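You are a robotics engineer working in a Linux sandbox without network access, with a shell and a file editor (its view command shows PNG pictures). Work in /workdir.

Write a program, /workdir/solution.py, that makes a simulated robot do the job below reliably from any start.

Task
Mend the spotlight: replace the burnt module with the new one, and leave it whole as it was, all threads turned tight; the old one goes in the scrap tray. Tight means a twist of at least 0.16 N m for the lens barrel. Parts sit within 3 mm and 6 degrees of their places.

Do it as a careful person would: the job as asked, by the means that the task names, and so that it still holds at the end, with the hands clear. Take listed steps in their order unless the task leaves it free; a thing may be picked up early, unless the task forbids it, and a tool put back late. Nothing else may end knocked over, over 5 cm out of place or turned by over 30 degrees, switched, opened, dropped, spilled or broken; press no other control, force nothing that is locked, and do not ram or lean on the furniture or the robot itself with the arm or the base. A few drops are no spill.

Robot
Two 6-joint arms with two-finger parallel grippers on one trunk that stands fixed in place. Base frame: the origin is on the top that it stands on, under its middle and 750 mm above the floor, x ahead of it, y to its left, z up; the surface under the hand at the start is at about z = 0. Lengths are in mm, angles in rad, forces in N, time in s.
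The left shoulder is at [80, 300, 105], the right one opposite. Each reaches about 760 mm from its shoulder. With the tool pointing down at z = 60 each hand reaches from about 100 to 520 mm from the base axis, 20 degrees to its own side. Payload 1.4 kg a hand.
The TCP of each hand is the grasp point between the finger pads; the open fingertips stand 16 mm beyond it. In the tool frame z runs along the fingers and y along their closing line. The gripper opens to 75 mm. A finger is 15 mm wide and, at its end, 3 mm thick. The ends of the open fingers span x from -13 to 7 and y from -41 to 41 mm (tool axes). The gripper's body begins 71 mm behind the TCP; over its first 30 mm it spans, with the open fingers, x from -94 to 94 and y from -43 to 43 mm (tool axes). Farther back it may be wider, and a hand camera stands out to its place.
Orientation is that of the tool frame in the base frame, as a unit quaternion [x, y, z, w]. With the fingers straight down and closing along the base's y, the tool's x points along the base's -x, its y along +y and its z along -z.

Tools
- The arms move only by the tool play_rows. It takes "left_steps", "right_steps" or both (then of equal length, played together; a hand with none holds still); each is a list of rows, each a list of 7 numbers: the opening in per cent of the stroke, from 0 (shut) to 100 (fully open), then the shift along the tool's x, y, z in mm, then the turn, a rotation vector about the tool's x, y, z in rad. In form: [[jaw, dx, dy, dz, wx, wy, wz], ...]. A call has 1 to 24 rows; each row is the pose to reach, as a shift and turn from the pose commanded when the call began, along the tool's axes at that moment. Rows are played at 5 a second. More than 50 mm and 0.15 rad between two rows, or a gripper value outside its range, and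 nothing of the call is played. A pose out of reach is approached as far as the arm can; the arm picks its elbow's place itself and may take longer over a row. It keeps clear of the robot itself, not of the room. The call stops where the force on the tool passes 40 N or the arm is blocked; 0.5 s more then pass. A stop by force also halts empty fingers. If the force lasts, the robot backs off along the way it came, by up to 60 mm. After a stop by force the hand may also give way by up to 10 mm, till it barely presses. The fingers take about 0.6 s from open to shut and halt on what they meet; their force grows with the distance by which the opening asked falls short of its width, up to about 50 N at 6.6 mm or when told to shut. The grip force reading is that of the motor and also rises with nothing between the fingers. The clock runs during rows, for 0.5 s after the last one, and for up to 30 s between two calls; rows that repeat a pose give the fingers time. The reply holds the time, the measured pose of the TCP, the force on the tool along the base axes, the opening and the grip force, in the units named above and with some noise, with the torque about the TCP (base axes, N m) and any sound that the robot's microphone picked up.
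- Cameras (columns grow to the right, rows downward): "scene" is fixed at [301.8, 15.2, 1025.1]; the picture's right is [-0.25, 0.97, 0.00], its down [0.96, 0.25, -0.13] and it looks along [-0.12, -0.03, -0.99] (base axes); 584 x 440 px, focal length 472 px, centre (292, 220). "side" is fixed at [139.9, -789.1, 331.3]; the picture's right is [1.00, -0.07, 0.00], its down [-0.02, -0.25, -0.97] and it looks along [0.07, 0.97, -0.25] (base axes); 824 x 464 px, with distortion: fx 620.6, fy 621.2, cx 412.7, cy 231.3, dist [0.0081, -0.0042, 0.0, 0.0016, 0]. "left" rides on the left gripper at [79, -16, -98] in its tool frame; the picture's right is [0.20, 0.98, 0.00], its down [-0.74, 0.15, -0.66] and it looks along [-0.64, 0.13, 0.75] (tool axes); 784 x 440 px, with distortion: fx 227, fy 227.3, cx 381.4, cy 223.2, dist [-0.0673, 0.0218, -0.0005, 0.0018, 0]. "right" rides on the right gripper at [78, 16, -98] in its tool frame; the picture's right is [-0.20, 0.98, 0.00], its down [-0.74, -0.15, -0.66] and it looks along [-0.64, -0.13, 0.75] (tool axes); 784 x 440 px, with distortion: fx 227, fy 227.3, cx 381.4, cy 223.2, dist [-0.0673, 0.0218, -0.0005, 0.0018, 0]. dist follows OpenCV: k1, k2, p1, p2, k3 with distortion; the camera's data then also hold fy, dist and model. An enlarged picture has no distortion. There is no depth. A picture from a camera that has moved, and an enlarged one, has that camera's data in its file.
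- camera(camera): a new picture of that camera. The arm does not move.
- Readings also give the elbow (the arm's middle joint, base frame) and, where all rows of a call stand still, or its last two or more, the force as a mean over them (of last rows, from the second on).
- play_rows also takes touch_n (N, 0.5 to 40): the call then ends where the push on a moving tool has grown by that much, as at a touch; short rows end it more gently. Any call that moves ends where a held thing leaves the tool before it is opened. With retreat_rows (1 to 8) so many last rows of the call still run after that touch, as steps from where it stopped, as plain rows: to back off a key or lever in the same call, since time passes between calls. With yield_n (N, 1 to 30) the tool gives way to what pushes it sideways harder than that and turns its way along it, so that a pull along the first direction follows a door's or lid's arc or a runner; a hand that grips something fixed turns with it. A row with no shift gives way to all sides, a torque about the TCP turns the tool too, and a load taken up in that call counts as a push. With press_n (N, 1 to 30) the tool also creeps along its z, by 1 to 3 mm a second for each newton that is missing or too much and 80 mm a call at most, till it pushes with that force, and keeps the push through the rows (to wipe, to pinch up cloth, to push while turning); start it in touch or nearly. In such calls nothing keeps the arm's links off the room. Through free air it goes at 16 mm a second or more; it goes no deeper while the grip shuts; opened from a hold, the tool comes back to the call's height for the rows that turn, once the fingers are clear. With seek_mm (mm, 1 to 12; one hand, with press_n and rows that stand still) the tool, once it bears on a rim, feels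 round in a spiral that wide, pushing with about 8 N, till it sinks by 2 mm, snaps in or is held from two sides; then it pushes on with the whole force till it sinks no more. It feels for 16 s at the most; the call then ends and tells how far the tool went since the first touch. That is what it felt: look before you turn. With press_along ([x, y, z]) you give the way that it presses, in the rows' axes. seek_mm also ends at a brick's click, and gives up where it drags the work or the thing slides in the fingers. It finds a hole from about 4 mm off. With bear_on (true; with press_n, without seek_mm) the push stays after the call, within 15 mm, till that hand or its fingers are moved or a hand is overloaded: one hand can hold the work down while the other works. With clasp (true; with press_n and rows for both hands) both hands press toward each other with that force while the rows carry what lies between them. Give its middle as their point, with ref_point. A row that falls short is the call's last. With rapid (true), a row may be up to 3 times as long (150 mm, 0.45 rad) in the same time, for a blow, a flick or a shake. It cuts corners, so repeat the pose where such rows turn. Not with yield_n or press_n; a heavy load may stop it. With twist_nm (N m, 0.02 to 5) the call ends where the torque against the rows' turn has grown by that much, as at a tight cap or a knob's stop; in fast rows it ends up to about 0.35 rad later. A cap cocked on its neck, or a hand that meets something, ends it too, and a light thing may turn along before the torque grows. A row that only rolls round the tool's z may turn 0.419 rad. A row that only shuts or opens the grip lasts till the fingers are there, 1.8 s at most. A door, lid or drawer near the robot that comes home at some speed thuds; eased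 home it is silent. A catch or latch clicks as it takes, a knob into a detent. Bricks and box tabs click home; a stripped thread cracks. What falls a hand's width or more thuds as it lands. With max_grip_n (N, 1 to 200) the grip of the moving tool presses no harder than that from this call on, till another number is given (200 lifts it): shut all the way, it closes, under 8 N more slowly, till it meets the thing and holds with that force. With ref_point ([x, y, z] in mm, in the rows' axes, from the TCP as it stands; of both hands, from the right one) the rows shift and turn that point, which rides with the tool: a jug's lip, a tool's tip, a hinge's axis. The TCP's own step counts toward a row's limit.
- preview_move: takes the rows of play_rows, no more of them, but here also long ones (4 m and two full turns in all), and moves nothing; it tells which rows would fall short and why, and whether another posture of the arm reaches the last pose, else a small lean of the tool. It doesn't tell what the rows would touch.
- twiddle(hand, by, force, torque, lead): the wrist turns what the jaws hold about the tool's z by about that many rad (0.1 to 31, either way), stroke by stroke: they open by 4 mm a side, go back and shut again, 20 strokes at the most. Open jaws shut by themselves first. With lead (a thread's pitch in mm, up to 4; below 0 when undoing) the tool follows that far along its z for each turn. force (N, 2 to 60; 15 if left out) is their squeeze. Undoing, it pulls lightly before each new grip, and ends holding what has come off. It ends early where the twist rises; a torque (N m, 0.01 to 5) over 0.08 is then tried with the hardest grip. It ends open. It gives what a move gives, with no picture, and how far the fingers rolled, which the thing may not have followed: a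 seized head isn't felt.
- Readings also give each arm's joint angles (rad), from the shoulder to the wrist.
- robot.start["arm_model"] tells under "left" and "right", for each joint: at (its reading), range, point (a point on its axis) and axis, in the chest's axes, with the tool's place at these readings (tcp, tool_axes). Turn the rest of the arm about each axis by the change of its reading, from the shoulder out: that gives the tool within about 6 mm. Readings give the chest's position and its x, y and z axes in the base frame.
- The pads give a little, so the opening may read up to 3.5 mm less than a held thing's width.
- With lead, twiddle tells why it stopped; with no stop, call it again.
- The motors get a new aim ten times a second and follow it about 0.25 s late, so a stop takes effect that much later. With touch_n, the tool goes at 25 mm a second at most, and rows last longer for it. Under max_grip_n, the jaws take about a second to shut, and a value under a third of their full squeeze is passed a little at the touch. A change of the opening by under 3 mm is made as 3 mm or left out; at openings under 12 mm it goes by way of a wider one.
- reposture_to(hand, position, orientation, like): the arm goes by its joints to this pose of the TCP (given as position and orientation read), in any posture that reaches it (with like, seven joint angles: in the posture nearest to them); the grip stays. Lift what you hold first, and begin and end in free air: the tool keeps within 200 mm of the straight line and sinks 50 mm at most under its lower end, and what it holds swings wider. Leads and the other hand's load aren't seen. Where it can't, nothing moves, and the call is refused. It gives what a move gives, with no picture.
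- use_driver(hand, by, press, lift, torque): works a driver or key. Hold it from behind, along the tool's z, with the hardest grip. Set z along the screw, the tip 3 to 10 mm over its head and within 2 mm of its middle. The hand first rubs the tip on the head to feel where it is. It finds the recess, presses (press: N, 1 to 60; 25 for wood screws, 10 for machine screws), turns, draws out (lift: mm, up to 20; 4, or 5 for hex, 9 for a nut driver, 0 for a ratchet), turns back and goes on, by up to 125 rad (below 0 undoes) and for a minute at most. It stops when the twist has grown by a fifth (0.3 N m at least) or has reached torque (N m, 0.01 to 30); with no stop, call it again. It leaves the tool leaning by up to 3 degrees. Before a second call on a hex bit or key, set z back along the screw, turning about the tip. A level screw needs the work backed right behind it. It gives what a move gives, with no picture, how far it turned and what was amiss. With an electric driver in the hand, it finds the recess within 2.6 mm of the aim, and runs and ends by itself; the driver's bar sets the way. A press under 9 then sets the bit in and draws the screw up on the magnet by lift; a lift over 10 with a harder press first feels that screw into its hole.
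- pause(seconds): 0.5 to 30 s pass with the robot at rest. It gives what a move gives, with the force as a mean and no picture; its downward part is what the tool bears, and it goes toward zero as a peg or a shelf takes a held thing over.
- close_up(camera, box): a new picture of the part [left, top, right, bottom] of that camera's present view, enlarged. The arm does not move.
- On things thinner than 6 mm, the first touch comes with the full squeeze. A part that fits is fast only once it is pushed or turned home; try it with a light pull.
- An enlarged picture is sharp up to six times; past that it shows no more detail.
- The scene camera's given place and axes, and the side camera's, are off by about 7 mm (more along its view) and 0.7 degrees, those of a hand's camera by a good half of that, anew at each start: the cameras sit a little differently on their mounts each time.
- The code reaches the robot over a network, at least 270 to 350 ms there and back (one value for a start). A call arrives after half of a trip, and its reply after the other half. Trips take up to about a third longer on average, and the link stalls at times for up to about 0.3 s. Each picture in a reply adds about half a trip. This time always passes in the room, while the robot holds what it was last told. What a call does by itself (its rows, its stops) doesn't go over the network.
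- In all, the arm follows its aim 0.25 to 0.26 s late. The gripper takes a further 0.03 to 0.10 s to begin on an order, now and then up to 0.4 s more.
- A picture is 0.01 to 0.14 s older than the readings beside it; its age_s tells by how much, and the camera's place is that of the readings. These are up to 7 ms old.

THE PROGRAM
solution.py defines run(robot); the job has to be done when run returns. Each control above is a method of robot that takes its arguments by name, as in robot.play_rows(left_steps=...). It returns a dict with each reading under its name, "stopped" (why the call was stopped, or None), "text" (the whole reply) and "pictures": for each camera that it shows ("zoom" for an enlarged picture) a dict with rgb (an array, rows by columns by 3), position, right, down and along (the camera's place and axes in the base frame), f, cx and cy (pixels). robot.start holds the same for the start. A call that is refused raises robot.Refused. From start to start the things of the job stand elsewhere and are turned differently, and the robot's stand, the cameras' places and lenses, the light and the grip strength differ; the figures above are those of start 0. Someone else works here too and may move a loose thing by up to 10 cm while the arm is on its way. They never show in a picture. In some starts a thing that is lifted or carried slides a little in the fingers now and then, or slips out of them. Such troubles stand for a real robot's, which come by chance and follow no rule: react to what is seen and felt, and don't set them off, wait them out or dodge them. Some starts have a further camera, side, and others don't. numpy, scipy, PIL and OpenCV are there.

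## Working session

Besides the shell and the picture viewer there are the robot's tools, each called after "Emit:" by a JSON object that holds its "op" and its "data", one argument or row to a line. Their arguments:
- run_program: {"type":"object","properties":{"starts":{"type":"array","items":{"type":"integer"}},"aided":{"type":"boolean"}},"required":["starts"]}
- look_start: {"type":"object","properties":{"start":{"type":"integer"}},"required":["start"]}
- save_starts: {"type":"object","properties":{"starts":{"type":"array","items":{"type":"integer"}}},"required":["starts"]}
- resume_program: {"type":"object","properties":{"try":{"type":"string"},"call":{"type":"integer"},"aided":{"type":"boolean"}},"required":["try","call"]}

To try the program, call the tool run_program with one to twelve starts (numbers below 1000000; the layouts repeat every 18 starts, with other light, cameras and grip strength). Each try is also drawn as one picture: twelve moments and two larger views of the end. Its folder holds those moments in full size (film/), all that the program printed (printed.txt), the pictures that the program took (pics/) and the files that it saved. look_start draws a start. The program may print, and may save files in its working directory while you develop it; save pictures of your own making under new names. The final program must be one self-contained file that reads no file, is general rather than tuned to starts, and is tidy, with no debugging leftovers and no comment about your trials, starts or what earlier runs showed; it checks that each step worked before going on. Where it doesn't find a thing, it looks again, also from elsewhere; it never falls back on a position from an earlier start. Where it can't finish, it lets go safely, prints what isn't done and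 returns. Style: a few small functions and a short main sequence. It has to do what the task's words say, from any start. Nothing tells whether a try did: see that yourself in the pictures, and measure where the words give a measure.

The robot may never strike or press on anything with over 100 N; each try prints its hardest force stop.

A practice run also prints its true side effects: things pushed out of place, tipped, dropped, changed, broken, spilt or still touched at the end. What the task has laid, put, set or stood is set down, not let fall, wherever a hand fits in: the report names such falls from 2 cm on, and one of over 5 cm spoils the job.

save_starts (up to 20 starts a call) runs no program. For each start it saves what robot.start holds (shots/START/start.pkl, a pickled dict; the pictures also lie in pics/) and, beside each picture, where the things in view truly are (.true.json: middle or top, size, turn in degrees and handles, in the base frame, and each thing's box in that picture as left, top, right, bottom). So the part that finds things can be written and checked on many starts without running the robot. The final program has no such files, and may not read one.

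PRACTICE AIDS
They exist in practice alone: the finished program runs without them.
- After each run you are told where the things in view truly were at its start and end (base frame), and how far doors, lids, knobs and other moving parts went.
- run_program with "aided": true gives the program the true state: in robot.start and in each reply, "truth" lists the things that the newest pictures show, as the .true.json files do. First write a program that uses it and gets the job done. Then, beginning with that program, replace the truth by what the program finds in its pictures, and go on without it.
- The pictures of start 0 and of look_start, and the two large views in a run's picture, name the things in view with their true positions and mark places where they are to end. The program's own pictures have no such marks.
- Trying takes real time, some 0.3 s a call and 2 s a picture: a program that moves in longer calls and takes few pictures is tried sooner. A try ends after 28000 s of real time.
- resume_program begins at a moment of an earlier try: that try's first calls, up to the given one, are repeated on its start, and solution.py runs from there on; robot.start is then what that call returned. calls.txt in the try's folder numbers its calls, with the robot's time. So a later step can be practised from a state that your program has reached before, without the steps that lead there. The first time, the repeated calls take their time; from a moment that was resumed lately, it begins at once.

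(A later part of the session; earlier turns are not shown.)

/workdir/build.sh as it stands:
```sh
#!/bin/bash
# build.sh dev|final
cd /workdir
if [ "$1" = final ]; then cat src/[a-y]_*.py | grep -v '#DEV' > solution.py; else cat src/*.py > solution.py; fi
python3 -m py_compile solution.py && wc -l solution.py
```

```bash
cd /workdir && cat src/e_job.py src/z_dev.py
```

```text
# ---------------------------------------------------------------- looking and planning

HEADINGS = np.radians(np.arange(-90, 91, 15))
LEANS = np.radians([20, 30, 10])


class Job:
    def __init__(self, robot):
        self.robot, self.arms = robot, [Arm(robot, "right"), Arm(robot, "left")]
        self.body = Thing("spotlight", body_shape, 38, 62)
        self.tray = Thing("scrap tray", None, 80, 24)
        self.barrel = Thing("lens barrel", barrel_shape, 27, 58.1, 62, 46, 25, (45, 45, 45))
        self.cup = Thing("reflector cup", cup_shape, 20, 22.2, 85, 22, 8, (110, 110, 110))
        self.burnt = Thing("burnt module", burnt_shape, 19, 17, 74, 19.5, 20, (90, 60, 35))
        self.new = Thing("new module", new_shape, 19, 17, 74, 19.5, 20, (200, 190, 160))
        self.stack, self.loose = [self.burnt, self.cup, self.barrel], [self.new]
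        self.arm = self.held = self.grasp = self.clutter = self.bare = None

    def top(self):
        """The height of the spotlight as it stands now."""
        return max([PIN_TOP] + [part.seat + part.height for part in self.stack])

    def rest(self, arm, swing=0.7):
        """Take an arm out to its side, where it hides nothing."""
        goal = arm.from_polar([swing * np.sign(arm.points[0, 1]), 260, 160, 0, 0, 0])
        if norm(goal[:3, 3] - arm.where()[:3, 3]) > 40:
            arm.travel(goal, self.top() + 35)

    def survey(self):
        """Find the things with the scene camera, and map where the table is free."""
        for arm in self.arms:
            self.rest(arm)
        box = [0, 0, *self.robot.start["pictures"]["scene"]["rgb"].shape[1::-1]]
        shot = Shot(self.robot.close_up(camera="scene", box=box)["pictures"]["zoom"])
        view = top_view(shot, 15)
        dev_image('survey', view)  #DEV
        body, self.tray.pose = find_body(view), find_tray(view)
        if body is None or self.tray.pose is None:
            raise Trouble("the spotlight or the tray is not in sight")
        if self.body.pose is not None:
            turn = wrap(yaw_of(body) - yaw_of(self.body.pose), np.pi / 2)
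            still = abs(turn) < 0.1 and norm(body[:2, 3] - self.body.pose[:2, 3]) < 6
            body = self.body.pose if still else upright(body[:3, 3], yaw_of(self.body.pose) + turn)
        self.body.pose = body
        self.bare = is_table(view)
        tray = room_in(~is_tray(view)) < 8
        other = ~self.bare & ~tray & (square_reach(GRID, body) > 76)
        for part in self.loose:
            part.pose = find_part(view, other, part)
            if part.pose is None:
                raise Trouble(f"the {part.name} is not in sight")
            other &= norm(GRID - part.pose[:3, 3], axis=-1) > part.radius + 18
        for part in self.stack:
            part.pose = at_height(body, part.seat)
        self.tray.hull = GRID[::4, ::4][is_tray(view)[::4, ::4]] + 28 * UP - self.tray.pose[:3, 3]
        self.clutter = GRID[::4, ::4][(room_in(other) > 4)[::4, ::4]] + 300 * UP

    def obstacles(self, place):
        """The upper outlines of all that stands on the table, but for what is at the place."""
        plate = GRID[:66:5, :66:5].reshape(-1, 3) + [-65, -65, 26]
        others = [thing for thing in [self.body, self.tray] + self.stack + self.loose
                  if norm(thing.pose[:2, 3] - place[:2]) > 30]
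        return np.vstack([self.clutter, apply(self.body.pose, plate)]
                         + [apply(thing.pose, thing.hull) for thing in others])

    def ease(self, arm, point, heading, lean, height):
        """From 1 down: how well the hand can be at the point, and come to it from a height."""
        goal, tops = hand_pose(point, heading, lean), self.obstacles(point)
        away = apply(goal, HAND_BALLS[:, :3])[:, None] - tops
        room = (np.maximum(norm(away[..., :2], axis=-1), away[..., 2]) - HAND_BALLS[:, 3:]).min()
        swing = abs(wrap(heading - arm.bearing(goal)))
        if room < 0 or swing > 1.65:
            return -1.0
        return min(1, room / 15, arm.margin(goal) / 0.3,
                   arm.margin(at_height(goal, height)) / 0.15) - 0.1 * swing

    def best_heading(self, arm, point, lean, height, headings=None):
        if headings is None:
            headings = arm.bearing(upright(point)) + HEADINGS
        return max((self.ease(arm, point, heading, lean, height), heading) for heading in headings)

    def carry_height(self, part):
        others = [other.seat + other.height for other in self.stack if other is not part]
        return max(max([PIN_TOP] + others) + part.grip_z + 15, self.top() + FINGER_REACH + 15)

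    def plan(self, part, target=None, keyed=False):
        """The arm, lean and heading that suit both taking the part and putting it at the target."""
        height, source, plans = self.carry_height(part), part.pose[:3, 3] + part.grip_z * UP, []
        for arm in self.arms:
            for cost, lean in zip((0, 0.2, 0.25), LEANS):
                cost += 0.1 * (arm is not self.arm) + norm(source - arm.points[0]) / 1000
                put = 1.0
                if target is not None:
                    point = target[:3, 3] + part.grip_z * UP
                    put = self.best_heading(arm, point, lean, height)[0]
                for heading in arm.bearing(part.pose) + HEADINGS if put > 0 or keyed else ():
                    if keyed:
                        turned = heading + yaw_of(target) - yaw_of(part.pose)
                        put = self.best_heading(arm, point, lean, height, (turned, turned + np.pi))[0]
                    ease = min(put, self.ease(arm, source, heading, lean, height))
                    if ease > 0:
                        plans.append((ease - cost, arm, lean, heading))
        if not plans:
            raise Trouble(f"no arm can move the {part.name} to its place")
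        dev('plan', part.name, [(round(p[0], 2), p[1].side, round(np.degrees(p[2])), round(np.degrees(p[3]))) for p in sorted(plans, key=lambda p: -p[0])[:3]])  #DEV
        return max(plans, key=lambda plan: plan[0])[1:]

    def free_spot(self, arm):
        """A place on the bare table, well clear of everything and easy for the arm."""
        free = self.bare.copy()
        for part in self.loose:
            free &= norm(GRID - part.pose[:3, 3], axis=-1) > part.radius + 10
        stretch = abs(norm(GRID[..., :2] - arm.points[0, :2], axis=-1) - 320)
        way = norm(GRID - self.body.pose[:3, 3], axis=-1)
        score = np.minimum(room_in(free), 85) - 0.5 * np.maximum(stretch - 70, 0) - 0.08 * way
        return upright(best_place(score - 100 * (GRID[..., 0] < 170)))

    def use(self, arm):
        """Bring an arm into service, with the other one out of its way."""
        if self.arm is arm:
            return
        if self.arm:
            self.rest(self.arm)
        for swing in (0.7, 0.3, 1.1, 0.0):
            if not arm.calibrated:
                self.rest(arm, swing)
                arm.open()
                arm.calibrate()
        if not arm.calibrated:
            raise Trouble(f"the {arm.side} camera does not show the fingers clearly")
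        self.arm = arm

    def place_of(self, part):
        return self.arm.where() @ self.grasp if part is self.held else part.pose

    def screens(self, but=None):
        """The fingers and what they hold, as cylinders in the camera's frame."""
        screens, part = self.arm.finger_screens(), self.held
        if part and part is not but:
            screens.append((inv(self.arm.mount) @ self.grasp, part.radius + 1.5, -1, part.height))
        return screens

    def spotlight_shape(self, eye):
        edges = body_shape(eye)
        for part in self.stack:
            edges = past(edges, eye, part.radius + 1.5, part.seat + 0.5, part.seat + part.height + 4)
        return edges

    def fix(self, shot=None, span=0.04):
        """Teach the arm where it is, from the spotlight's body."""
        arm, body = self.arm, self.body
        if shot is None:
            shot = arm.picture(apply(body.pose, np.vstack([body.hull, rim(85, 25)[:, :3]])), 150 * span)
        T = inv(arm.where() @ arm.mount) @ body.pose
        T, share = shot.find(T, self.spotlight_shape, span, self.screens())
        dev_draw(T)  #DEV
        dev('fix %.2f' % share, fmt(gap(body.pose @ inv(arm.mount @ T), arm.where())))  #DEV
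        if share < 0.5:
            raise Trouble("the spotlight is not where it was")
        arm.learn(body.pose @ inv(arm.mount @ T))

    def observe(self, part, span=0.04):
        """Measure a part's pose; over the spotlight, measure the spotlight in the same picture."""
        arm, points = self.arm, apply(self.place_of(part), part.hull)
        on_body = norm(self.place_of(part)[:2, 3] - self.body.pose[:2, 3]) < 30
        if on_body:
            points = np.vstack([points, apply(self.body.pose, rim(39, 59)[:, :3])])
        shot = arm.picture(points, 200 * span)
        if on_body:
            self.fix(shot)
        camera, screens = arm.where() @ arm.mount, self.screens(but=part)
        T, share = shot.find(inv(camera) @ self.place_of(part), part.shape, span, screens)
        if part in (self.burnt, self.new):
            T = shot.spin(T, holes_shape, np.radians(np.arange(-90, 90, 4)))
            T, share = shot.fit(T, part.shape, screens, widths=(8, 5, 3, 2, 2))
        dev_draw(T)  #DEV
        dev('see %s %.2f' % (part.name, share), fmt(gap(camera @ T, self.place_of(part))), 'at ' + fmt(gap(camera @ T, at_height(self.body.pose, 0))) if on_body else '', dev_truth(part.name))  #DEV
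        if share < 0.45:
            raise Trouble(f"the {part.name} is not where it should be")
        part.pose = camera @ T
        if part is self.held:
            self.grasp = arm.mount @ T

    # ------------------------------------------------------------ handling

    def reach_for(self, part, lean, heading):
        """Bring the open fingers round a part, looking at it on the way."""
        arm = self.arm
        goal = lambda rise: hand_pose(part.pose[:3, 3] + (part.grip_z + rise) * UP, heading, lean)
        clear = part.height - part.grip_z + FINGER_REACH
        arm.open(2 * part.radius + 22)
        arm.travel(goal(clear + 18), self.top() + FINGER_REACH + 15)
        if part in self.stack:
            self.fix(span=0.25)
            self.observe(part)
        else:
            self.observe(part, 0.2)
        for rise in (clear + 4, 2):
            arm.shift(gap(goal(rise), arm.where()), 15)
            self.observe(part)
        arm.shift(gap(goal(0), arm.where()))

    def grip(self, part):
        arm = self.arm
        arm.shut(part.grip_n)
        if abs(arm.opening + 1 - 2 * part.radius) > 3.5:
            raise Trouble(f"the fingers did not close on the {part.name}")

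    def lift(self, part):
        """Raise the gripped part straight up and see that it came along."""
        arm, height = self.arm, self.carry_height(part)
        self.observe(part)
        (self.stack if part in self.stack else self.loose).remove(part)
        self.held, self.grasp = part, inv(arm.where()) @ part.pose
        arm.go(at_height(arm.where(), height if part.pose[2, 3] > 50 else part.grip_z + 25), 8)
        self.observe(part)

    def take(self, part, target=None, keyed=False):
        arm, lean, heading = self.plan(part, target, keyed)
        self.use(arm)
        self.reach_for(part, lean, heading)
        self.grip(part)
        self.lift(part)

    def carry(self, place, z, yaw=None):
        """Carry the held part, upright, to a height over a place; give the yaw that it then has."""
        arm, part = self.arm, self.held
        _, _, _, _, dip, _ = arm.polar(arm.where())
        ahead = yaw_of(arm.where()) - yaw_of(self.place_of(part))
        headings = None if yaw is None else (yaw + ahead, yaw + ahead + np.pi)
        height = self.carry_height(part)
        _, heading = self.best_heading(arm, place[:3, 3] + part.grip_z * UP, -dip, height, headings)
        arm.travel(upright([*place[:2, 3], z], heading - ahead) @ inv(self.grasp), height)
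        return heading - ahead

    def let_go(self):
        arm, part = self.arm, self.held
        part.pose, self.held = self.place_of(part), None
        arm.open(2 * part.radius + 16)
        arm.shift(np.r_[0, 0, part.height - part.grip_z + FINGER_REACH + 12, 0, 0, 0], 12)

    def set_down(self, place):
        arm, part = self.arm, self.held
        self.carry(place, 45)
        self.observe(part)
        arm.shift(gap(at_height(part.pose, place[2, 3] + 14), part.pose), 15)
        if not arm.shift(np.r_[0, 0, -30, 0, 0, 0], 4, touch_n=4):
            raise Trouble(f"the {part.name} touched nothing")
        self.loose.append(part)
        self.let_go()
        self.observe(part)

    def align(self, z, yaw, tolerance):
        """Steer the held part onto the spotlight's axis, at a height."""
        arm, part = self.arm, self.held
        goal = upright([*self.body.pose[:2, 3], z], yaw)
        for _ in range(8):
            self.observe(part)
            miss = gap(goal, self.place_of(part))
            dev('   miss', fmt(miss))  #DEV
            if norm(miss[:2]) < tolerance and abs(miss[2]) < 1.5 and norm(miss[3:]) < 0.03:
                return
            arm.shift(gap(goal @ inv(self.grasp), arm.where()))

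    def insert(self, rest_z, yaw=None):
        """Lower the held part over what stands on the spotlight, until it rests at its height."""
        arm, part, top = self.arm, self.held, self.top()
        yaw = self.carry(at_height(self.body.pose, part.seat), top + 12, yaw)
        self.fix(span=0.25)
        self.align(top + 8, yaw, 2)
        for _ in range(6):
            self.align(top + 3, yaw, 0.7)
            arm.shift(np.r_[0, 0, rest_z - top - 9, 0, 0, 0], 3, touch_n=5)
            self.observe(part)
            if part.pose[2, 3] < rest_z + 1.5:
                return
        raise Trouble(f"the {part.name} does not go on")

    def sweep(self, lean):
        """The headings between which the hand can turn the barrel."""
        arm, point = self.arm, self.barrel.pose[:3, 3] + self.barrel.grip_z * UP
        middle = self.best_heading(arm, point, lean, point[2] + 50)[1]
        ends = []
        for side in (-1, 1):
            swing = 0
            while swing < 0.9 and self.ease(arm, point, middle + side * (swing + 0.16), lean, point[2] + 30) > 0.3:
                swing += 0.16
            ends.append(middle + side * swing)
        return ends

    def stroke(self, start, end, z, rise, lean, turn=0.12, **options):
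        """Turn the hand about the spotlight's axis."""
        arm, steps = self.arm, np.linspace(0, 1, int(abs(end - start) / turn) + 2)[1:]
        commands = [arm.aim(hand_pose(self.body.pose[:3, 3] + (z + rise * t) * UP,
                                      start + (end - start) * t, lean)) for t in steps]
        return arm.play(commands + commands[-1:], **options)

    def unscrew(self):
        barrel = self.barrel
        arm, lean, _ = self.plan(barrel)
        self.use(arm)
        first, last = self.sweep(lean)
        dev('sweep', np.degrees([first, last]))  #DEV
        for heading in ((first + last) / 2, last):
            arm.travel(hand_pose(self.body.pose[:3, 3] + 155 * UP, heading, lean), 155)
            self.fix(span=0.25)
        self.reach_for(barrel, lean, first)
        rise = PITCH * (last - first) / (2 * np.pi)
        for count in range(int(16 / rise)):
            z = barrel.pose[2, 3] + barrel.grip_z
            self.grip(barrel)
            self.stroke(first, last, z, rise, lean)
            self.observe(barrel)
            if count * rise > 3:
                before = barrel.pose[2, 3]
                arm.shift(np.r_[0, 0, 7, 0, 0, 0])
                self.observe(barrel)
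                if barrel.pose[2, 3] > before + 2.5:
                    return self.lift(barrel)
                arm.shift(np.r_[0, 0, -7, 0, 0, 0])
            arm.open()
            self.stroke(last, first, z + rise, 0, lean)
        raise Trouble("the lens barrel does not come off")

    def screw(self):
        arm, barrel = self.arm, self.barrel
        lean = -arm.polar(arm.where())[4]
        barrel.pose, self.held = self.place_of(barrel), None
        self.stack.append(barrel)
        first, last = self.sweep(lean)
        heading = yaw_of(arm.where())
        rise = PITCH * (last - first) / (2 * np.pi)
        for count in range(int(16 / rise)):
            z = barrel.pose[2, 3] + barrel.grip_z
            stopped = self.stroke(heading, first, z - 2, -rise, lean, 0.12 if z > 109.5 else 0.03, twist_nm=0.3)
            self.observe(barrel)
            arm.play([arm.command] * 3)  #DEV
            arm.open()
            if stopped:
                break
            self.stroke(first, last, z - rise, 0, lean)
            heading = last
            self.grip(barrel)
        arm.shift(np.r_[0, 0, 45, 0, 0, 0], 12)
        self.observe(barrel)

    def find_pins(self):
        """Turn the frame of the square body so that its x axis runs through the pins."""
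        body = self.body
        self.use(self.arm or min(self.arms, key=lambda arm: norm(body.pose[:3, 3] - arm.points[0])))
        arm = self.arm
        arm.travel(hand_pose(body.pose[:3, 3] + 115 * UP, arm.bearing(body.pose), LEANS[0]), 115)
        self.fix(span=0.25)
        shot, camera = arm.picture(apply(body.pose, rim(24, 77)[:, :3])), arm.where() @ arm.mount
        body.pose = camera @ shot.spin(inv(camera) @ body.pose, pins_shape, (0, np.pi / 2))

    # ------------------------------------------------------------ the steps

    def put_aside(self, part):
        if part is self.barrel and part in self.stack:
            self.unscrew()
        elif part in self.stack:
            self.take(part)
        if self.held:
            self.set_down(self.free_spot(self.arm))

    def scrap(self, part):
        if not self.held:
            self.take(part, self.tray.pose)
        self.set_down(self.tray.pose)

    def put_on(self, part):
        keyed = part is self.new
        if not self.held and part not in self.stack:
            if keyed:
                self.find_pins()
            self.take(part, at_height(self.body.pose, part.seat), keyed)
        if part is self.barrel:
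            if self.held:
                self.insert(part.seat + 7)
            return self.screw()
        if self.held:
            self.insert(part.seat, yaw_of(self.body.pose) if keyed else None)
            self.stack.append(part)
            self.let_go()
        self.observe(part)

    def recover(self):
        arm = self.arm
        if arm and not self.held:
            arm.open()
        self.survey()

    def attempt(self, step, part):
        for tries_left in (3, 2, 1, 0):
            try:
                return step(part)
            except Trouble as trouble:
                dev('TROUBLE', trouble)  #DEV
                if not tries_left:
                    raise
                self.recover()


def run(robot):
    job = Job(robot)
    job.survey()
    for step, part in [(job.put_aside, job.barrel), (job.put_aside, job.cup), (job.scrap, job.burnt),
                       (job.put_on, job.new), (job.put_on, job.cup), (job.put_on, job.barrel)]:
        dev('STEP', step.__name__, part.name)  #DEV
        job.attempt(step, part)
    job.rest(job.arm)


# ================================================================ development only
import re, pickle, traceback, time
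np.set_printoptions(suppress=True, linewidth=220, precision=2, legacy='1.25')
D = dict(n=0, log=[], truth={}, last=None, clock=0, calls=0)
def fmt(e): return '%s %s' % (e[:3].round(1), np.degrees(e[3:]).round(1))
def dev(*a): print('[%d %.0fs]' % (D['n'], D['clock']), *a)
def dev_truth(name):
    t = D['truth'].get(name)
    return '' if t is None else 'TRUE %s yaw %s tilt %s z %s' % (t['centre'][:2], t['yaw'], t['tilt'], t['foot_top_z'][0])
def dev_flush():
    if D['last'] is not None:
        shot, im = D['last']; cv2.imwrite('p%03d.jpg' % D['n'], im, [cv2.IMWRITE_JPEG_QUALITY, 85]); D['last'] = None
def dev_shot(arm, shot, reply):
    dev_flush(); D['n'] += 1; D['last'] = (shot, shot.rgb[:, :, ::-1].copy())
    D['truth'] = {t['name']: t for t in reply.get('truth') or []}
    if KEEP: D['log'].append(dict(n=D['n'], pic=reply['pictures']['zoom'], truth=D['truth'], where=arm.where(), mount=arm.mount, opening=arm.opening, side=arm.side))
FITS = {}
def dev_fit(shot, T, u, good): FITS[T.tobytes()] = u, good
def dev_draw(T, im=None):
    if im is None: im = D['last'][1]
    for p, g in zip(*FITS.get(T.tobytes(), ((), ()))): cv2.circle(im, tuple(int(v) for v in np.clip(p, -9, 2000) * 16), 20, (0, 255, 0) if g else (0, 0, 255), -1, cv2.LINE_AA, 4)
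    FITS.clear()
def dev_image(name, view): cv2.imwrite('%s%03d.jpg' % (name, D['n']), np.clip(view[:, :, ::-1], 0, 255).astype(np.uint8))
def dev_play(arm, batch, options):
    r = arm.reply; D['clock'] = r['clock']
    extra = [l for l in r['text'].split('\n') if l and not re.match(r'(left|right)_(pos|ori|for|mom|open|fin|joi|elb|mean)|(left|right) joints allow|chest|clock', l)]
    dev('   play', arm.side[0], len(batch), options or '', 'p', arm.where()[:3, 3].round(1), 'lag', fmt(gap(batch[-1], arm.reading)), 'F', arm.force, 'Mz', arm.twist, 'open', arm.opening, *extra)
KEEP = True
_run = run
def run(robot):
    t = time.time()
    try: _run(robot)
    except Exception: print(traceback.format_exc()[-900:])
    finally:
        dev_flush(); print('real', time.time() - t)
        if KEEP: pickle.dump(D['log'], open('log.pkl', 'wb'))
```

```bash
cd /workdir && ./build.sh dev && nproc && free -g && df -h .
```

```text
1015 solution.py
2
               total        used        free      shared  buff/cache   available
Mem:               3           0           3           0           0           3
Swap:              0           0           0
Filesystem      Size  Used Avail Use% Mounted on
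/dev/vda        252G  2.2G   79G   3% /
```

Emit:
{"op": "run_program", "data": {
  "starts": [0,1,2,3,4,5],
  "aided": true
}}

```text
start 0: the program ran to its end; ended at 325 s after 166 calls; force stops 0; side effects: none; picture: runs/015_start0/film.png
truly, at the start (base frame, mm): spotlight body middle [235.0, 17.0, 41.0], turned -67.0 degrees; new module middle [192.0, -181.0, 9.0], turned -35.0 degrees; reflector cup middle [235.0, 17.0, 96.0], turned -67.0 degrees; lens barrel middle [235.0, 17.0, 91.0], turned -67.0 degrees; burnt module middle [235.0, 17.0, 83.0], turned -67.0 degrees; scrap top [255.0, 290.0, 4.0], turned -87.0 degrees; scrap tray middle [255.0, 290.0, 14.0], turned -87.0 degrees; blue tote middle [625.0, -400.0, 50.0], turned -91.0 degrees; leaflet middle [570.0, 91.0, 133.0], turned -76.0 degrees
truly, at the end (base frame, mm): spotlight body middle [235.0, 17.0, 41.0], turned -67.0 degrees; new module middle [192.0, -181.0, 9.0], turned -35.0 degrees; reflector cup middle [378.0, 176.0, 11.0], turned -30.0 degrees; lens barrel middle [376.0, 65.0, 29.0], turned -84.0 degrees; burnt module middle [257.0, 290.0, 13.0], turned -10.0 degrees; scrap top [255.0, 290.0, 4.0], turned -87.0 degrees; scrap tray middle [255.0, 290.0, 14.0], turned -87.0 degrees; leaflet middle [570.0, 91.0, 133.0], turned -76.0 degrees; blue tote middle [625.0, -400.0, 50.0], turned -91.0 degrees
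   0.] [51.54 54.92 53.44]
[48 307s] find reflector cup 0.4764723 [ 528. -116.    0.] [111.63 112.17 105.74]
[48 307s] find burnt module 0.31109446 [250. 282.   0.] [80.79 52.54 35.68]
[48 307s] plan burnt module [(0.8, 'left', 20, -5), (0.78, 'left', 20, -20), (0.78, 'left', 20, 10)]
[48 311s]    play l 2  p [258.5 467.1 157.8] lag [0.2 0.4 2. ] [-0.2 -0.2  0.4] F [-0.6, -0.7, -0.7] Mz -0.03 open 60.5
[48 315s]    play l 18  p [248.6 283.   53.5] lag [-1.  -1.1 -1.4] [ 0.1  0.3 -0.1] F [0.3, 0.7, 1.6] Mz 0.01 open 60.5
[49 315s] see burnt module 0.99 [-4.  9.  1.] [  0.9  -0.1 -12.1]  TRUE [257.0, 290.0] yaw -10.0 tilt 0 z 4.0
[49 317s]    play l 3  p [248.5 283.   53.3] lag [ -6.    7.2 -15.2] [ 0.2  0.6 -0.3] F [-0.2, 0.2, 0.7] Mz 0.02 open 60.5 left hand out of reach, approached as far as the arm can: row 1 (row 1: the arm would meet the robot's body; short by 8.0 mm and 0.0 rad)
[50 317s] see burnt module 0.99 [-0.1 -0.   0.1] [-0. -0.  0.]  TRUE [257.0, 290.0] yaw -10.0 tilt 0 z 4.0
[50 319s]    play l 4  p [248.4 283.   53.2] lag [-10.9  15.4 -45.8] [ 0.3  0.9 -0.4] F [0.5, 0.4, 0.9] Mz -0.02 open 60.5 left hand out of reach, approached as far as the arm can: row 1 (row 1: the arm would meet the robot's body; short by 11.0 mm and 0.0 rad)
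[51 319s] see burnt module 0.99 [ 0. -0.  0.] [-0. -0.  0.]  TRUE [257.0, 290.0] yaw -10.0 tilt 0 z 4.0
[51 320s]    play l 2  p [247.6 282.9  52.9] lag [ -4.1   8.4 -32.3] [ 0.1  0.1 -0.1] F [0.5, 0.8, 1.1] Mz 0.01 open 60.5 left hand out of reach, approached as far as the arm can: row 1 (row 1: the arm would meet the robot's body; short by 34.0 mm and 0.0 rad)
[51 324s]    play l 2 {'max_grip_n': 20} p [246.7 283.2  50.6] lag [ 0.8 -0.3  2.3] [-0.1 -0.1  0.5] F [0.6, -0.3, -0.1] Mz 0.01 open 0.0
[51 324s] TROUBLE the fingers did not close on the burnt module
Traceback (most recent call last):
  File "solution.py", line 1011, in run
    try: _run(robot)
         ~~~~^^^^^^^
  File "solution.py", line 976, in run
    job.attempt(step, part)
    ~~~~~~~~~~~^^^^^^^^^^^^
  File "solution.py", line 962, in attempt
    return step(part)
  File "solution.py", line 934, in scrap
    self.take(part, self.tray.pose)
    ~~~~~~~~~^^^^^^^^^^^^^^^^^^^^^^
  File "solution.py", line 787, in take
    self.grip(part)
    ~~~~~~~~~^^^^^^
  File "solution.py", line 772, in grip
    raise Trouble(f"the fingers did not close on the {part.name}")
<run_path>.Trouble: the fingers did not close on the burnt module

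real 583.3635592460632

start 1: the program ran to its end; ended at 318 s after 178 calls; force stops 0; side effects: none; picture: runs/015_start1/film.png
truly, at the start (base frame, mm): spotlight body middle [155.0, -66.0, 41.0], turned -50.0 degrees; new module middle [218.0, -205.0, 9.0], turned -7.0 degrees; reflector cup middle [155.0, -66.0, 96.0], turned -50.0 degrees; lens barrel middle [155.0, -66.0, 91.0], turned -50.0 degrees; burnt module middle [155.0, -66.0, 83.0], turned -50.0 degrees; scrap top [205.0, 140.0, 4.0], turned -87.0 degrees; scrap tray middle [205.0, 140.0, 14.0], turned -87.0 degrees; leaflet middle [430.0, -43.0, 133.0], turned -77.0 degrees; blue tote middle [575.0, -550.0, 50.0], turned -91.0 degrees
truly, at the end (base frame, mm): spotlight body middle [155.0, -66.0, 41.0], turned -50.0 degrees; new module middle [155.0, -66.0, 83.0], turned 130.0 degrees; reflector cup middle [244.0, -165.0, 11.0], turned -81.0 degrees; lens barrel middle [312.0, -322.0, 29.0], turned -153.0 degrees; burnt module middle [209.0, 139.0, 13.0], turned -45.0 degrees; scrap top [205.0, 140.0, 4.0], turned -87.0 degrees; blue tote middle [575.0, -550.0, 50.0], turned -91.0 degrees; scrap tray middle [205.0, 140.0, 14.0], turned -87.0 degrees; leaflet middle [430.0, -43.0, 133.0], turned -77.0 degrees
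1 open 62.3
[60 305s]    play r 19  p [ 280.  -146.1   62.5] lag [-0.4  0.1 -5.2] [-0.6  0.5 -0.4] F [-0.1, -0.2, -0.1] Mz 0.0 open 62.3
[61 305s] see reflector cup 0.23 [ -6.  -16.  -29.7] [-8.1  7.  -2.5]  TRUE [244.0, -165.0] yaw -81.0 tilt 0 z 0.0
[61 305s] TROUBLE the reflector cup is not where it should be
[61 307s]    play r 2  p [ 279.8 -146.4   62.2] lag [-0.2  0.4 -4.9] [-0.5  0.4 -0.4] F [-0.4, 0.6, 1.0] Mz 0.0 open 75.0
[61 312s]    play r 21  p [ 257.2 -469.   159.5] lag [1.3 1.3 0.4] [ 0.2  0.1 -0. ] F [-0.6, 0.3, -0.6] Mz -0.02 open 75.0
[61 312s] find lens barrel 0.71521246 [ 314. -346.    0.] [52.21 55.08 53.6 ]
[61 312s] find reflector cup 0.4823992 [ 392. -264.    0.] [114.69 114.36 106.67]
[61 312s] find burnt module 0.33804527 [208. 118.   0.] [86.61 57.26 38.71]
[61 312s] TROUBLE no arm can move the reflector cup to its place
[61 315s]    play r 2  p [ 257.3 -469.1  159.6] lag [1.2 1.4 0.3] [ 0.2  0.1 -0. ] F [-0.9, 0.1, -0.8] Mz 0.0 open 75.0
[61 315s] find lens barrel 0.71763325 [ 314. -346.    0.] [52.21 54.95 53.6 ]
[61 315s] find reflector cup 0.4824012 [ 392. -264.    0.] [114.65 114.57 106.88]
[61 315s] find burnt module 0.34499454 [208. 118.   0.] [87.58 57.65 39.  ]
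[61 315s] TROUBLE no arm can move the reflector cup to its place
[61 317s]    play r 2  p [ 257.4 -469.2  159.7] lag [1.1 1.5 0.2] [ 0.2  0.1 -0. ] F [0.2, 0.4, 0.7] Mz 0.01 open 75.0
[61 317s] find lens barrel 0.7178609 [ 314. -348.    0.] [51.77 54.87 53.24]
[61 317s] find reflector cup 0.48048365 [ 392. -264.    0.] [115.4  114.77 107.23]
[61 317s] find burnt module 0.33347067 [208. 118.   0.] [86.89 56.91 38.37]
[61 317s] TROUBLE no arm can move the reflector cup to its place
Traceback (most recent call last):
  File "solution.py", line 1011, in run
    try: _run(robot)
         ~~~~^^^^^^^
  File "solution.py", line 976, in run
    job.attempt(step, part)
    ~~~~~~~~~~~^^^^^^^^^^^^
  File "solution.py", line 962, in attempt
    return step(part)
  File "solution.py", line 942, in put_on
    self.take(part, at_height(self.body.pose, part.seat), keyed)
    ~~~~~~~~~^^^^^^^^^^^^^^^^^^^^^^^^^^^^^^^^^^^^^^^^^^^^^^^^^^^
  File "solution.py", line 784, in take
    arm, lean, heading = self.plan(part, target, keyed)
                         ~~~~~~~~~^^^^^^^^^^^^^^^^^^^^^
  File "solution.py", line 669, in plan
    raise Trouble(f"no arm can move the {part.name} to its place")
<run_path>.Trouble: no arm can move the reflector cup to its place

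real 625.6717383861542

start 2: the program ran to its end; ended at 12 s after 6 calls; force stops 0; side effects: none; picture: runs/015_start2/film.png
truly, at the start (base frame, mm): spotlight body middle [363.0, -54.0, 41.0], turned -63.0 degrees; new module middle [355.0, -259.0, 9.0], turned -86.0 degrees; reflector cup middle [363.0, -54.0, 96.0], turned -63.0 degrees; lens barrel middle [363.0, -54.0, 91.0], turned -63.0 degrees; burnt module middle [363.0, -54.0, 83.0], turned -63.0 degrees; scrap top [305.0, 140.0, 4.0], turned -87.0 degrees; scrap tray middle [305.0, 140.0, 14.0], turned -87.0 degrees; leaflet middle [612.0, -120.0, 133.0], turned -93.0 degrees; blue tote middle [675.0, -550.0, 50.0], turned -91.0 degrees
truly, at the end (base frame, mm): spotlight body middle [363.0, -54.0, 41.0], turned -63.0 degrees; new module middle [355.0, -259.0, 9.0], turned -86.0 degrees; reflector cup middle [363.0, -54.0, 96.0], turned -63.0 degrees; lens barrel middle [363.0, -54.0, 91.0], turned -63.0 degrees; burnt module middle [363.0, -54.0, 83.0], turned -63.0 degrees; scrap top [305.0, 140.0, 4.0], turned -87.0 degrees; scrap tray middle [305.0, 140.0, 14.0], turned -87.0 degrees; blue tote middle [675.0, -550.0, 50.0], turned -91.0 degrees
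[0 4s]    play r 14  p [ 259.3 -467.7  155.3] lag [-0.3  0.2  4.7] [-0.6 -0.7 -0.5] F [-0.5, 0.6, 0.5] Mz -0.01 open 75.2
[0 7s]    play l 14  p [259.  467.2 157.5] lag [-0.   0.3  2.5] [ 0.2 -0.4 -0. ] F [-0.4, 0.7, -0.7] Mz 0.01 open 75.2
[0 7s] find new module 0.9246893 [ 348. -258.    0.] [178.87 175.04 147.97]
[0 7s] STEP put_aside lens barrel
[0 7s] TROUBLE no arm can move the lens barrel to its place
[0 7s] find new module 0.9257179 [ 348. -258.    0.] [178.99 175.31 148.23]
[0 7s] TROUBLE no arm can move the lens barrel to its place
[0 7s] find new module 0.9247705 [ 348. -258.    0.] [178.83 175.06 148.04]
[0 7s] TROUBLE no arm can move the lens barrel to its place
[0 7s] find new module 0.9243638 [ 348. -258.    0.] [178.69 174.97 148.03]
[0 7s] TROUBLE no arm can move the lens barrel to its place
Traceback (most recent call last):
  File "solution.py", line 1011, in run
    try: _run(robot)
         ~~~~^^^^^^^
  File "solution.py", line 976, in run
    job.attempt(step, part)
    ~~~~~~~~~~~^^^^^^^^^^^^
  File "solution.py", line 962, in attempt
    return step(part)
  File "solution.py", line 926, in put_aside
    self.unscrew()
    ~~~~~~~~~~~~^^
  File "solution.py", line 865, in unscrew
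    arm, lean, _ = self.plan(barrel)
                   ~~~~~~~~~^^^^^^^^
  File "solution.py", line 669, in plan
    raise Trouble(f"no arm can move the {part.name} to its place")
<run_path>.Trouble: no arm can move the lens barrel to its place

real 19.8981192111969

start 3: the program ran to its end; ended at 790 s after 440 calls; force stops 0; side effects: none; picture: runs/015_start3/film.png
truly, at the start (base frame, mm): spotlight body middle [207.0, -152.0, 41.0], turned -27.0 degrees; new module middle [221.0, 116.0, 9.0], turned -40.0 degrees; reflector cup middle [206.0, -152.0, 96.0], turned -27.0 degrees; lens barrel middle [207.0, -152.0, 91.0], turned -27.0 degrees; burnt module middle [207.0, -152.0, 83.0], turned -27.0 degrees; scrap top [205.0, 240.0, 4.0], turned -87.0 degrees; scrap tray middle [205.0, 240.0, 14.0], turned -87.0 degrees; blue tote middle [575.0, -450.0, 50.0], turned -91.0 degrees; leaflet middle [569.0, -62.0, 133.0], turned -93.0 degrees
truly, at the end (base frame, mm): spotlight body middle [207.0, -152.0, 41.0], turned -27.0 degrees; new module middle [206.0, -152.0, 83.0], turned -27.0 degrees; reflector cup middle [206.0, -152.0, 96.0], turned -67.0 degrees; lens barrel middle [207.0, -152.0, 91.0], turned -78.0 degrees; burnt module middle [220.0, 233.0, 13.0], turned -13.0 degrees; scrap top [205.0, 240.0, 4.0], turned -87.0 degrees; scrap tray middle [205.0, 240.0, 14.0], turned -87.0 degrees; blue tote middle [575.0, -450.0, 50.0], turned -91.0 degrees
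.5] [0.3 0.1 0.7] F [-0.6, -0.3, 0.5] Mz 0.03 open 75.0
[127 755s]    play r 2 {'max_grip_n': 25} p [ 204.2 -165.   104.7] lag [-1.   1.4  2.4] [0.4 0.2 0.4] F [-1.0, 0.6, 0.1] Mz 0.0 open 53.7
[127 762s]    play r 24 {'twist_nm': 0.3} p [ 200.2 -164.5  104.8] lag [1.4 1.3 0.4] [ 0.5 -0.6 -1.9] F [-0.2, -0.2, 2.0] Mz 0.24 open 53.7
[127 765s]    play r 10 {'twist_nm': 0.3} p [ 200.2 -161.8  105.2] lag [ 0.9 -1.   0. ] [ 0.3 -0.6 -1.8] F [0.7, -0.3, 0.7] Mz 0.28 open 53.0
[128 765s] fix 0.94 [ 0.1 -0.  -0.4] [ 0.1 -0.1  0.1]
[128 765s] see lens barrel 0.88 [-0.  -0.1 -0.3] [-0.1  0.  -0. ] at [ 0.1  0.  62.1] [  -0.    -0.  -144.1] TRUE [207.0, -152.0] yaw -78.0 tilt 0 z 62.0
[128 768s]    play r 3  p [ 200.3 -161.8  104.9] lag [ 0.9 -1.   0. ] [ 0.3 -0.6 -1.8] F [1.1, -0.2, 1.3] Mz 0.25 open 53.0
[128 769s]    play r 2  p [ 200.7 -162.2  104.9] lag [ 0.5 -0.6 -0.1] [ 0.2 -0.4 -0.8] F [-0.6, -0.6, 0.2] Mz 0.03 open 75.0
[128 772s]    play r 10  p [ 203.3 -164.9  104.7] lag [-0.1  1.2  2.1] [0.2 0.3 0.8] F [-0.9, 0.0, -0.5] Mz 0.02 open 75.0
[128 774s]    play r 2 {'max_grip_n': 25} p [ 204.1 -164.2  105. ] lag [-0.9  0.6  1.8] [0.3 0.3 0.4] F [-0.9, 0.8, -0.8] Mz -0.09 open 54.0
[128 776s]    play r 24 {'twist_nm': 0.3} p [ 203.8 -164.5  104.9] lag [-2.9  1.1  0.9] [  3.2   1.4 -39. ] F [0.2, 1.1, -0.4] Mz -0.18 open 53.8 stopped in row 3 (right hand): the torque grew by the amount asked; the commanded pose is now the measured one
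[129 776s] fix 0.96 [-1.3  0.6  0.2] [ 0.1  0.1 -0.6]
[129 776s] see lens barrel 0.90 [-0.1  0.5 -0.5] [ 0.3 -0.1 -0. ] at [ 0.   0.5 61.7] [   0.3    0.3 -144.1] TRUE [207.0, -152.0] yaw -78.0 tilt 0 z 62.0
[129 778s]    play r 3  p [ 202.5 -163.8  105. ] lag [0. 0. 0.] [0. 0. 0.] F [1.0, 1.4, 0.0] Mz -0.12 open 53.8
[129 780s]    play r 2  p [ 202.5 -163.8  105. ] lag [0. 0. 0.] [-0.1  0.1  0.1] F [-0.3, -0.8, 0.1] Mz -0.01 open 74.8
[129 782s]    play r 5  p [ 202.5 -163.5  148.2] lag [0.4 0.  1.9] [-0.   0.  -0.2] F [-1.2, -0.6, -1.2] Mz -0.02 open 74.8
[130 782s] fix 0.94 [-0.5 -0.8  0. ] [ 0.1  0.1 -0.3]
[130 782s] see lens barrel 0.92 [ 0.  -0.  -0.3] [ 0.1  0.  -0. ] at [ 0.   0.5 61.4] [   0.3    0.5 -144.1] TRUE [207.0, -152.0] yaw -78.0 tilt 0 z 62.0
[130 788s]    play r 24  p [ 253.5 -425.4  152.6] lag [-1.5 -2.1  1.5] [-0.3  0.5 -1.3] F [-0.2, 0.0, -0.6] Mz 0.06 open 74.8
[130 790s]    play r 5  p [ 261.1 -466.6  157.6] lag [-2.7 -0.9  1.4] [ 0.1  0.5 -1.1] F [0.3, 0.8, 0.3] Mz -0.01 open 74.8
real 1675.4357035160065

start 4: the program ran to its end; ended at 378 s after 197 calls; force stops 0; side effects: none; picture: runs/015_start4/film.png
truly, at the start (base frame, mm): spotlight body middle [274.0, -203.0, 41.0], turned -104.0 degrees; new module middle [316.0, 16.0, 9.0], turned 176.0 degrees; reflector cup middle [274.0, -203.0, 96.0], turned -104.0 degrees; lens barrel middle [274.0, -203.0, 91.0], turned -104.0 degrees; burnt module middle [274.0, -203.0, 83.0], turned -104.0 degrees; scrap top [255.0, 190.0, 4.0], turned -87.0 degrees; scrap tray middle [255.0, 190.0, 14.0], turned -87.0 degrees; blue tote middle [625.0, -500.0, 50.0], turned -91.0 degrees; leaflet middle [642.0, 0.0, 133.0], turned -85.0 degrees
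truly, at the end (base frame, mm): spotlight body middle [274.0, -204.0, 41.0], turned -104.0 degrees; new module middle [275.0, -203.0, 83.0], turned 76.0 degrees; lens barrel middle [419.0, -240.0, 29.0], turned -137.0 degrees; burnt module middle [251.0, 188.0, 13.0], turned 22.0 degrees; scrap top [255.0, 190.0, 4.0], turned -87.0 degrees; leaflet middle [642.0, 0.0, 133.0], turned -85.0 degrees; scrap tray middle [255.0, 190.0, 14.0], turned -87.0 degrees; blue tote middle [625.0, -500.0, 50.0], turned -91.0 degrees
0.] [106.05 110.51 111.31]
[63 354s] find burnt module 0.36516398 [ 46. 190.   0.] [87.69 90.07 88.29]
[63 354s] plan reflector cup [(0.6, 'right', 20, 21), (0.57, 'right', 20, 36), (0.55, 'right', 20, 51)]
[63 357s]    play r 2  p [ 262.2 -468.8  159.5] lag [-3.6  1.1  0.2] [ 0.1  0.1 -0.4] F [-0.6, 0.1, -0.2] Mz -0.02 open 62.9
[63 362s]    play r 22  p [ 432.  -263.7   62.8] lag [-4.3  0.3 -5.5] [-0.   0.7  0.1] F [-0.1, -0.3, 0.4] Mz 0.01 open 62.9
[64 362s] see reflector cup 0.27 [-5.4  1.4 30.5] [-0.9 -1.9  1. ]  TRUE [300.0, -361.0] yaw -142.0 tilt 0 z 0.0
[64 362s] TROUBLE the reflector cup is not where it should be
[64 364s]    play r 2  p [ 430.5 -264.1   60.1] lag [-2.8  0.7 -2.8] [-0.1  0.4 -0.1] F [-0.6, 0.0, 0.4] Mz 0.0 open 74.9
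[64 370s]    play r 22  p [ 262.2 -468.   158.5] lag [-3.7  0.2  1.2] [ 0.2  0.3 -0.6] F [-1.0, -0.1, -0.6] Mz 0.0 open 74.9
[64 370s] find lens barrel 0.39245903 [ 62. 250.   0.] [43.58 45.9  44.42]
[64 370s] find reflector cup 0.9821383 [ 430. -262.    0.] [106.04 110.67 111.33]
[64 370s] find burnt module 0.3677219 [ 46. 190.   0.] [87.72 90.23 88.48]
[64 370s] plan reflector cup [(0.6, 'right', 20, 21), (0.57, 'right', 20, 36), (0.55, 'right', 20, 51)]
[64 373s]    play r 2  p [ 262.4 -468.3  158.2] lag [-3.9  0.5  1.5] [-0.   0.2 -0.4] F [-0.5, -0.1, -0.3] Mz -0.02 open 62.9
[64 378s]    play r 21  p [ 431.5 -262.5   64.5] lag [-3.7 -1.  -7.3] [0.3 0.8 0.3] F [0.7, -0.7, 1.0] Mz 0.0 open 62.9
[65 378s] see reflector cup 0.26 [18.  -2.8 15.5] [-0.5 -5.9 -1.6]  TRUE [300.0, -361.0] yaw -142.0 tilt 0 z 0.0
[65 378s] TROUBLE the reflector cup is not where it should be
Traceback (most recent call last):
  File "solution.py", line 1011, in run
    try: _run(robot)
         ~~~~^^^^^^^
  File "solution.py", line 976, in run
    job.attempt(step, part)
    ~~~~~~~~~~~^^^^^^^^^^^^
  File "solution.py", line 962, in attempt
    return step(part)
  File "solution.py", line 942, in put_on
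    self.take(part, at_height(self.body.pose, part.seat), keyed)
    ~~~~~~~~~^^^^^^^^^^^^^^^^^^^^^^^^^^^^^^^^^^^^^^^^^^^^^^^^^^^
  File "solution.py", line 786, in take
    self.reach_for(part, lean, heading)
    ~~~~~~~~~~~~~~^^^^^^^^^^^^^^^^^^^^^
  File "solution.py", line 762, in reach_for
    self.observe(part, 0.2)
    ~~~~~~~~~~~~^^^^^^^^^^^
  File "solution.py", line 744, in observe
    raise Trouble(f"the {part.name} is not where it should be")
<run_path>.Trouble: the reflector cup is not where it should be

real 734.944586277008

start 5: the program ran to its end; ended at 670 s after 343 calls; force stops 0; side effects: none; picture: runs/015_start5/film.png
truly, at the start (base frame, mm): spotlight body middle [157.0, 0.0, 41.0], turned -137.0 degrees; new module middle [286.0, -195.0, 9.0], turned -151.0 degrees; reflector cup middle [157.0, 0.0, 96.0], turned -137.0 degrees; lens barrel middle [157.0, 0.0, 91.0], turned -137.0 degrees; burnt module middle [157.0, 0.0, 83.0], turned -137.0 degrees; scrap top [255.0, 240.0, 4.0], turned -87.0 degrees; scrap tray middle [255.0, 240.0, 14.0], turned -87.0 degrees; leaflet middle [546.0, 127.0, 133.0], turned -106.0 degrees; blue tote middle [625.0, -450.0, 50.0], turned -91.0 degrees
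truly, at the end (base frame, mm): spotlight body middle [157.0, -1.0, 41.0], turned -138.0 degrees; new module middle [157.0, -1.0, 83.0], turned -138.0 degrees; reflector cup middle [157.0, -1.0, 96.0], turned -139.0 degrees; lens barrel middle [157.0, -1.0, 91.0], turned 173.0 degrees; burnt module middle [262.0, 243.0, 13.0], turned -84.0 degrees; scrap top [255.0, 240.0, 4.0], turned -87.0 degrees; scrap tray middle [255.0, 240.0, 14.0], turned -87.0 degrees; blue tote middle [625.0, -450.0, 50.0], turned -91.0 degrees
68.3  -5.2 108.4] lag [-0.1 -1.3 -2.2] [-0.  -0.4 -0.6] F [0.1, 1.0, 1.8] Mz 0.06 open 53.2
[104 634s]    play r 24 {'twist_nm': 0.3} p [167.5  -5.  108.6] lag [-0.8 -0.7 -2.7] [-0.8  0.1 -0.9] F [-0.8, -0.5, -0.1] Mz 0.02 open 53.2
[104 637s]    play r 7 {'twist_nm': 0.3} p [167.1  -4.7 108.7] lag [-0.7 -0.6 -2.8] [-0.8  0.2 -0.7] F [0.3, 0.6, -0.1] Mz 0.01 open 53.2
[105 637s] fix 0.92 [0.1 0.  0. ] [ 0.  0. -0.]
[105 637s] see lens barrel 0.83 [ 0.1 -0.  -0.5] [-0.  -0.1 -0. ] at [ 0.3  0.2 62.3] [  0.1  -0.1 -11.2] TRUE [157.0, -1.0] yaw -135.0 tilt 0 z 62.0
[105 639s]    play r 3  p [167.2  -4.7 108.7] lag [-0.7 -0.6 -2.8] [-0.8  0.2 -0.7] F [-0.1, 0.5, -0.4] Mz 0.01 open 53.2
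[105 640s]    play r 2  p [167.4  -4.8 108.7] lag [-0.9 -0.5 -2.8] [-0.8  0.2 -0.7] F [0.1, -0.6, -0.5] Mz 0.03 open 74.9
[105 644s]    play r 15  p [168.7  -7.4 107.3] lag [1.2 1.2 0.5] [-0.2  0.4  0.3] F [-0.6, -1.2, -0.2] Mz -0.04 open 74.9
[105 646s]    play r 2 {'max_grip_n': 25} p [170.1  -4.9 108.2] lag [-0.2 -1.3 -0.4] [-0.2  0.6 -0.1] F [-0.9, -0.8, 0.1] Mz 0.0 open 53.2
[105 654s]    play r 24 {'twist_nm': 0.3} p [168.4  -4.6 107.7] lag [-0.1 -1.9 -2. ] [-0.3 -0.2 -1.7] F [0.9, 0.7, 0.5] Mz 0.13 open 53.2
[105 657s]    play r 24 {'twist_nm': 0.3} p [168.2  -4.5 107.9] lag [-1.8 -1.3 -2.4] [  0.8   0.9 -27.5] F [-0.1, 1.3, 0.1] Mz -0.06 open 53.2 stopped in row 11 (right hand): the torque grew by the amount asked; the commanded pose is now the measured one
[106 657s] fix 0.94 [-0.4  0.   0.6] [-0.2 -0.1 -0.4]
[106 657s] see lens barrel 0.91 [-0.2  0.1 -0.1] [-0.   0.1  0. ] at [ 0.1  0.2 62.1] [  0.1  -0.1 -11.2] TRUE [157.0, -1.0] yaw 173.0 tilt 0 z 62.0
[106 659s]    play r 3  p [167.9  -4.5 108.5] lag [-0.1  0.   0. ] [0.1 0.1 0.1] F [0.0, -0.2, -0.5] Mz 0.09 open 53.2
[106 660s]    play r 2  p [167.9  -4.6 108.5] lag [-0.1  0.1  0. ] [0.1 0.1 0.1] F [0.3, 0.0, 0.1] Mz 0.05 open 74.9
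[106 662s]    play r 5  p [168.1  -6.  150.8] lag [-0.2  2.1  2.7] [ 0.3 -0.  -0.1] F [0.7, -1.0, -0.8] Mz -0.03 open 74.9
[107 662s] fix 0.97 [-0.8  0.5 -0.6] [ 0.2 -0.1 -0.2]
[107 662s] see lens barrel 0.97 [ 0.1  0.  -0.3] [ 0.1 -0.1 -0. ] at [ 0.2  0.2 61.9] [  0.2  -0.2 -11.2] TRUE [157.0, -1.0] yaw 173.0 tilt 0 z 62.0
[107 669s]    play r 24  p [ 258.6 -465.9  153.7] lag [ 0.3 -1.6  1.2] [0.7 0.  0. ] F [-1.5, 1.7, 0.1] Mz -0.01 open 74.9
[107 670s]    play r 3  p [ 258.6 -466.   158.6] lag [ 0.4 -1.6  1.2] [0.7 0.  0. ] F [-0.2, 0.6, -0.6] Mz 0.0 open 74.9
real 1374.8070018291473
```

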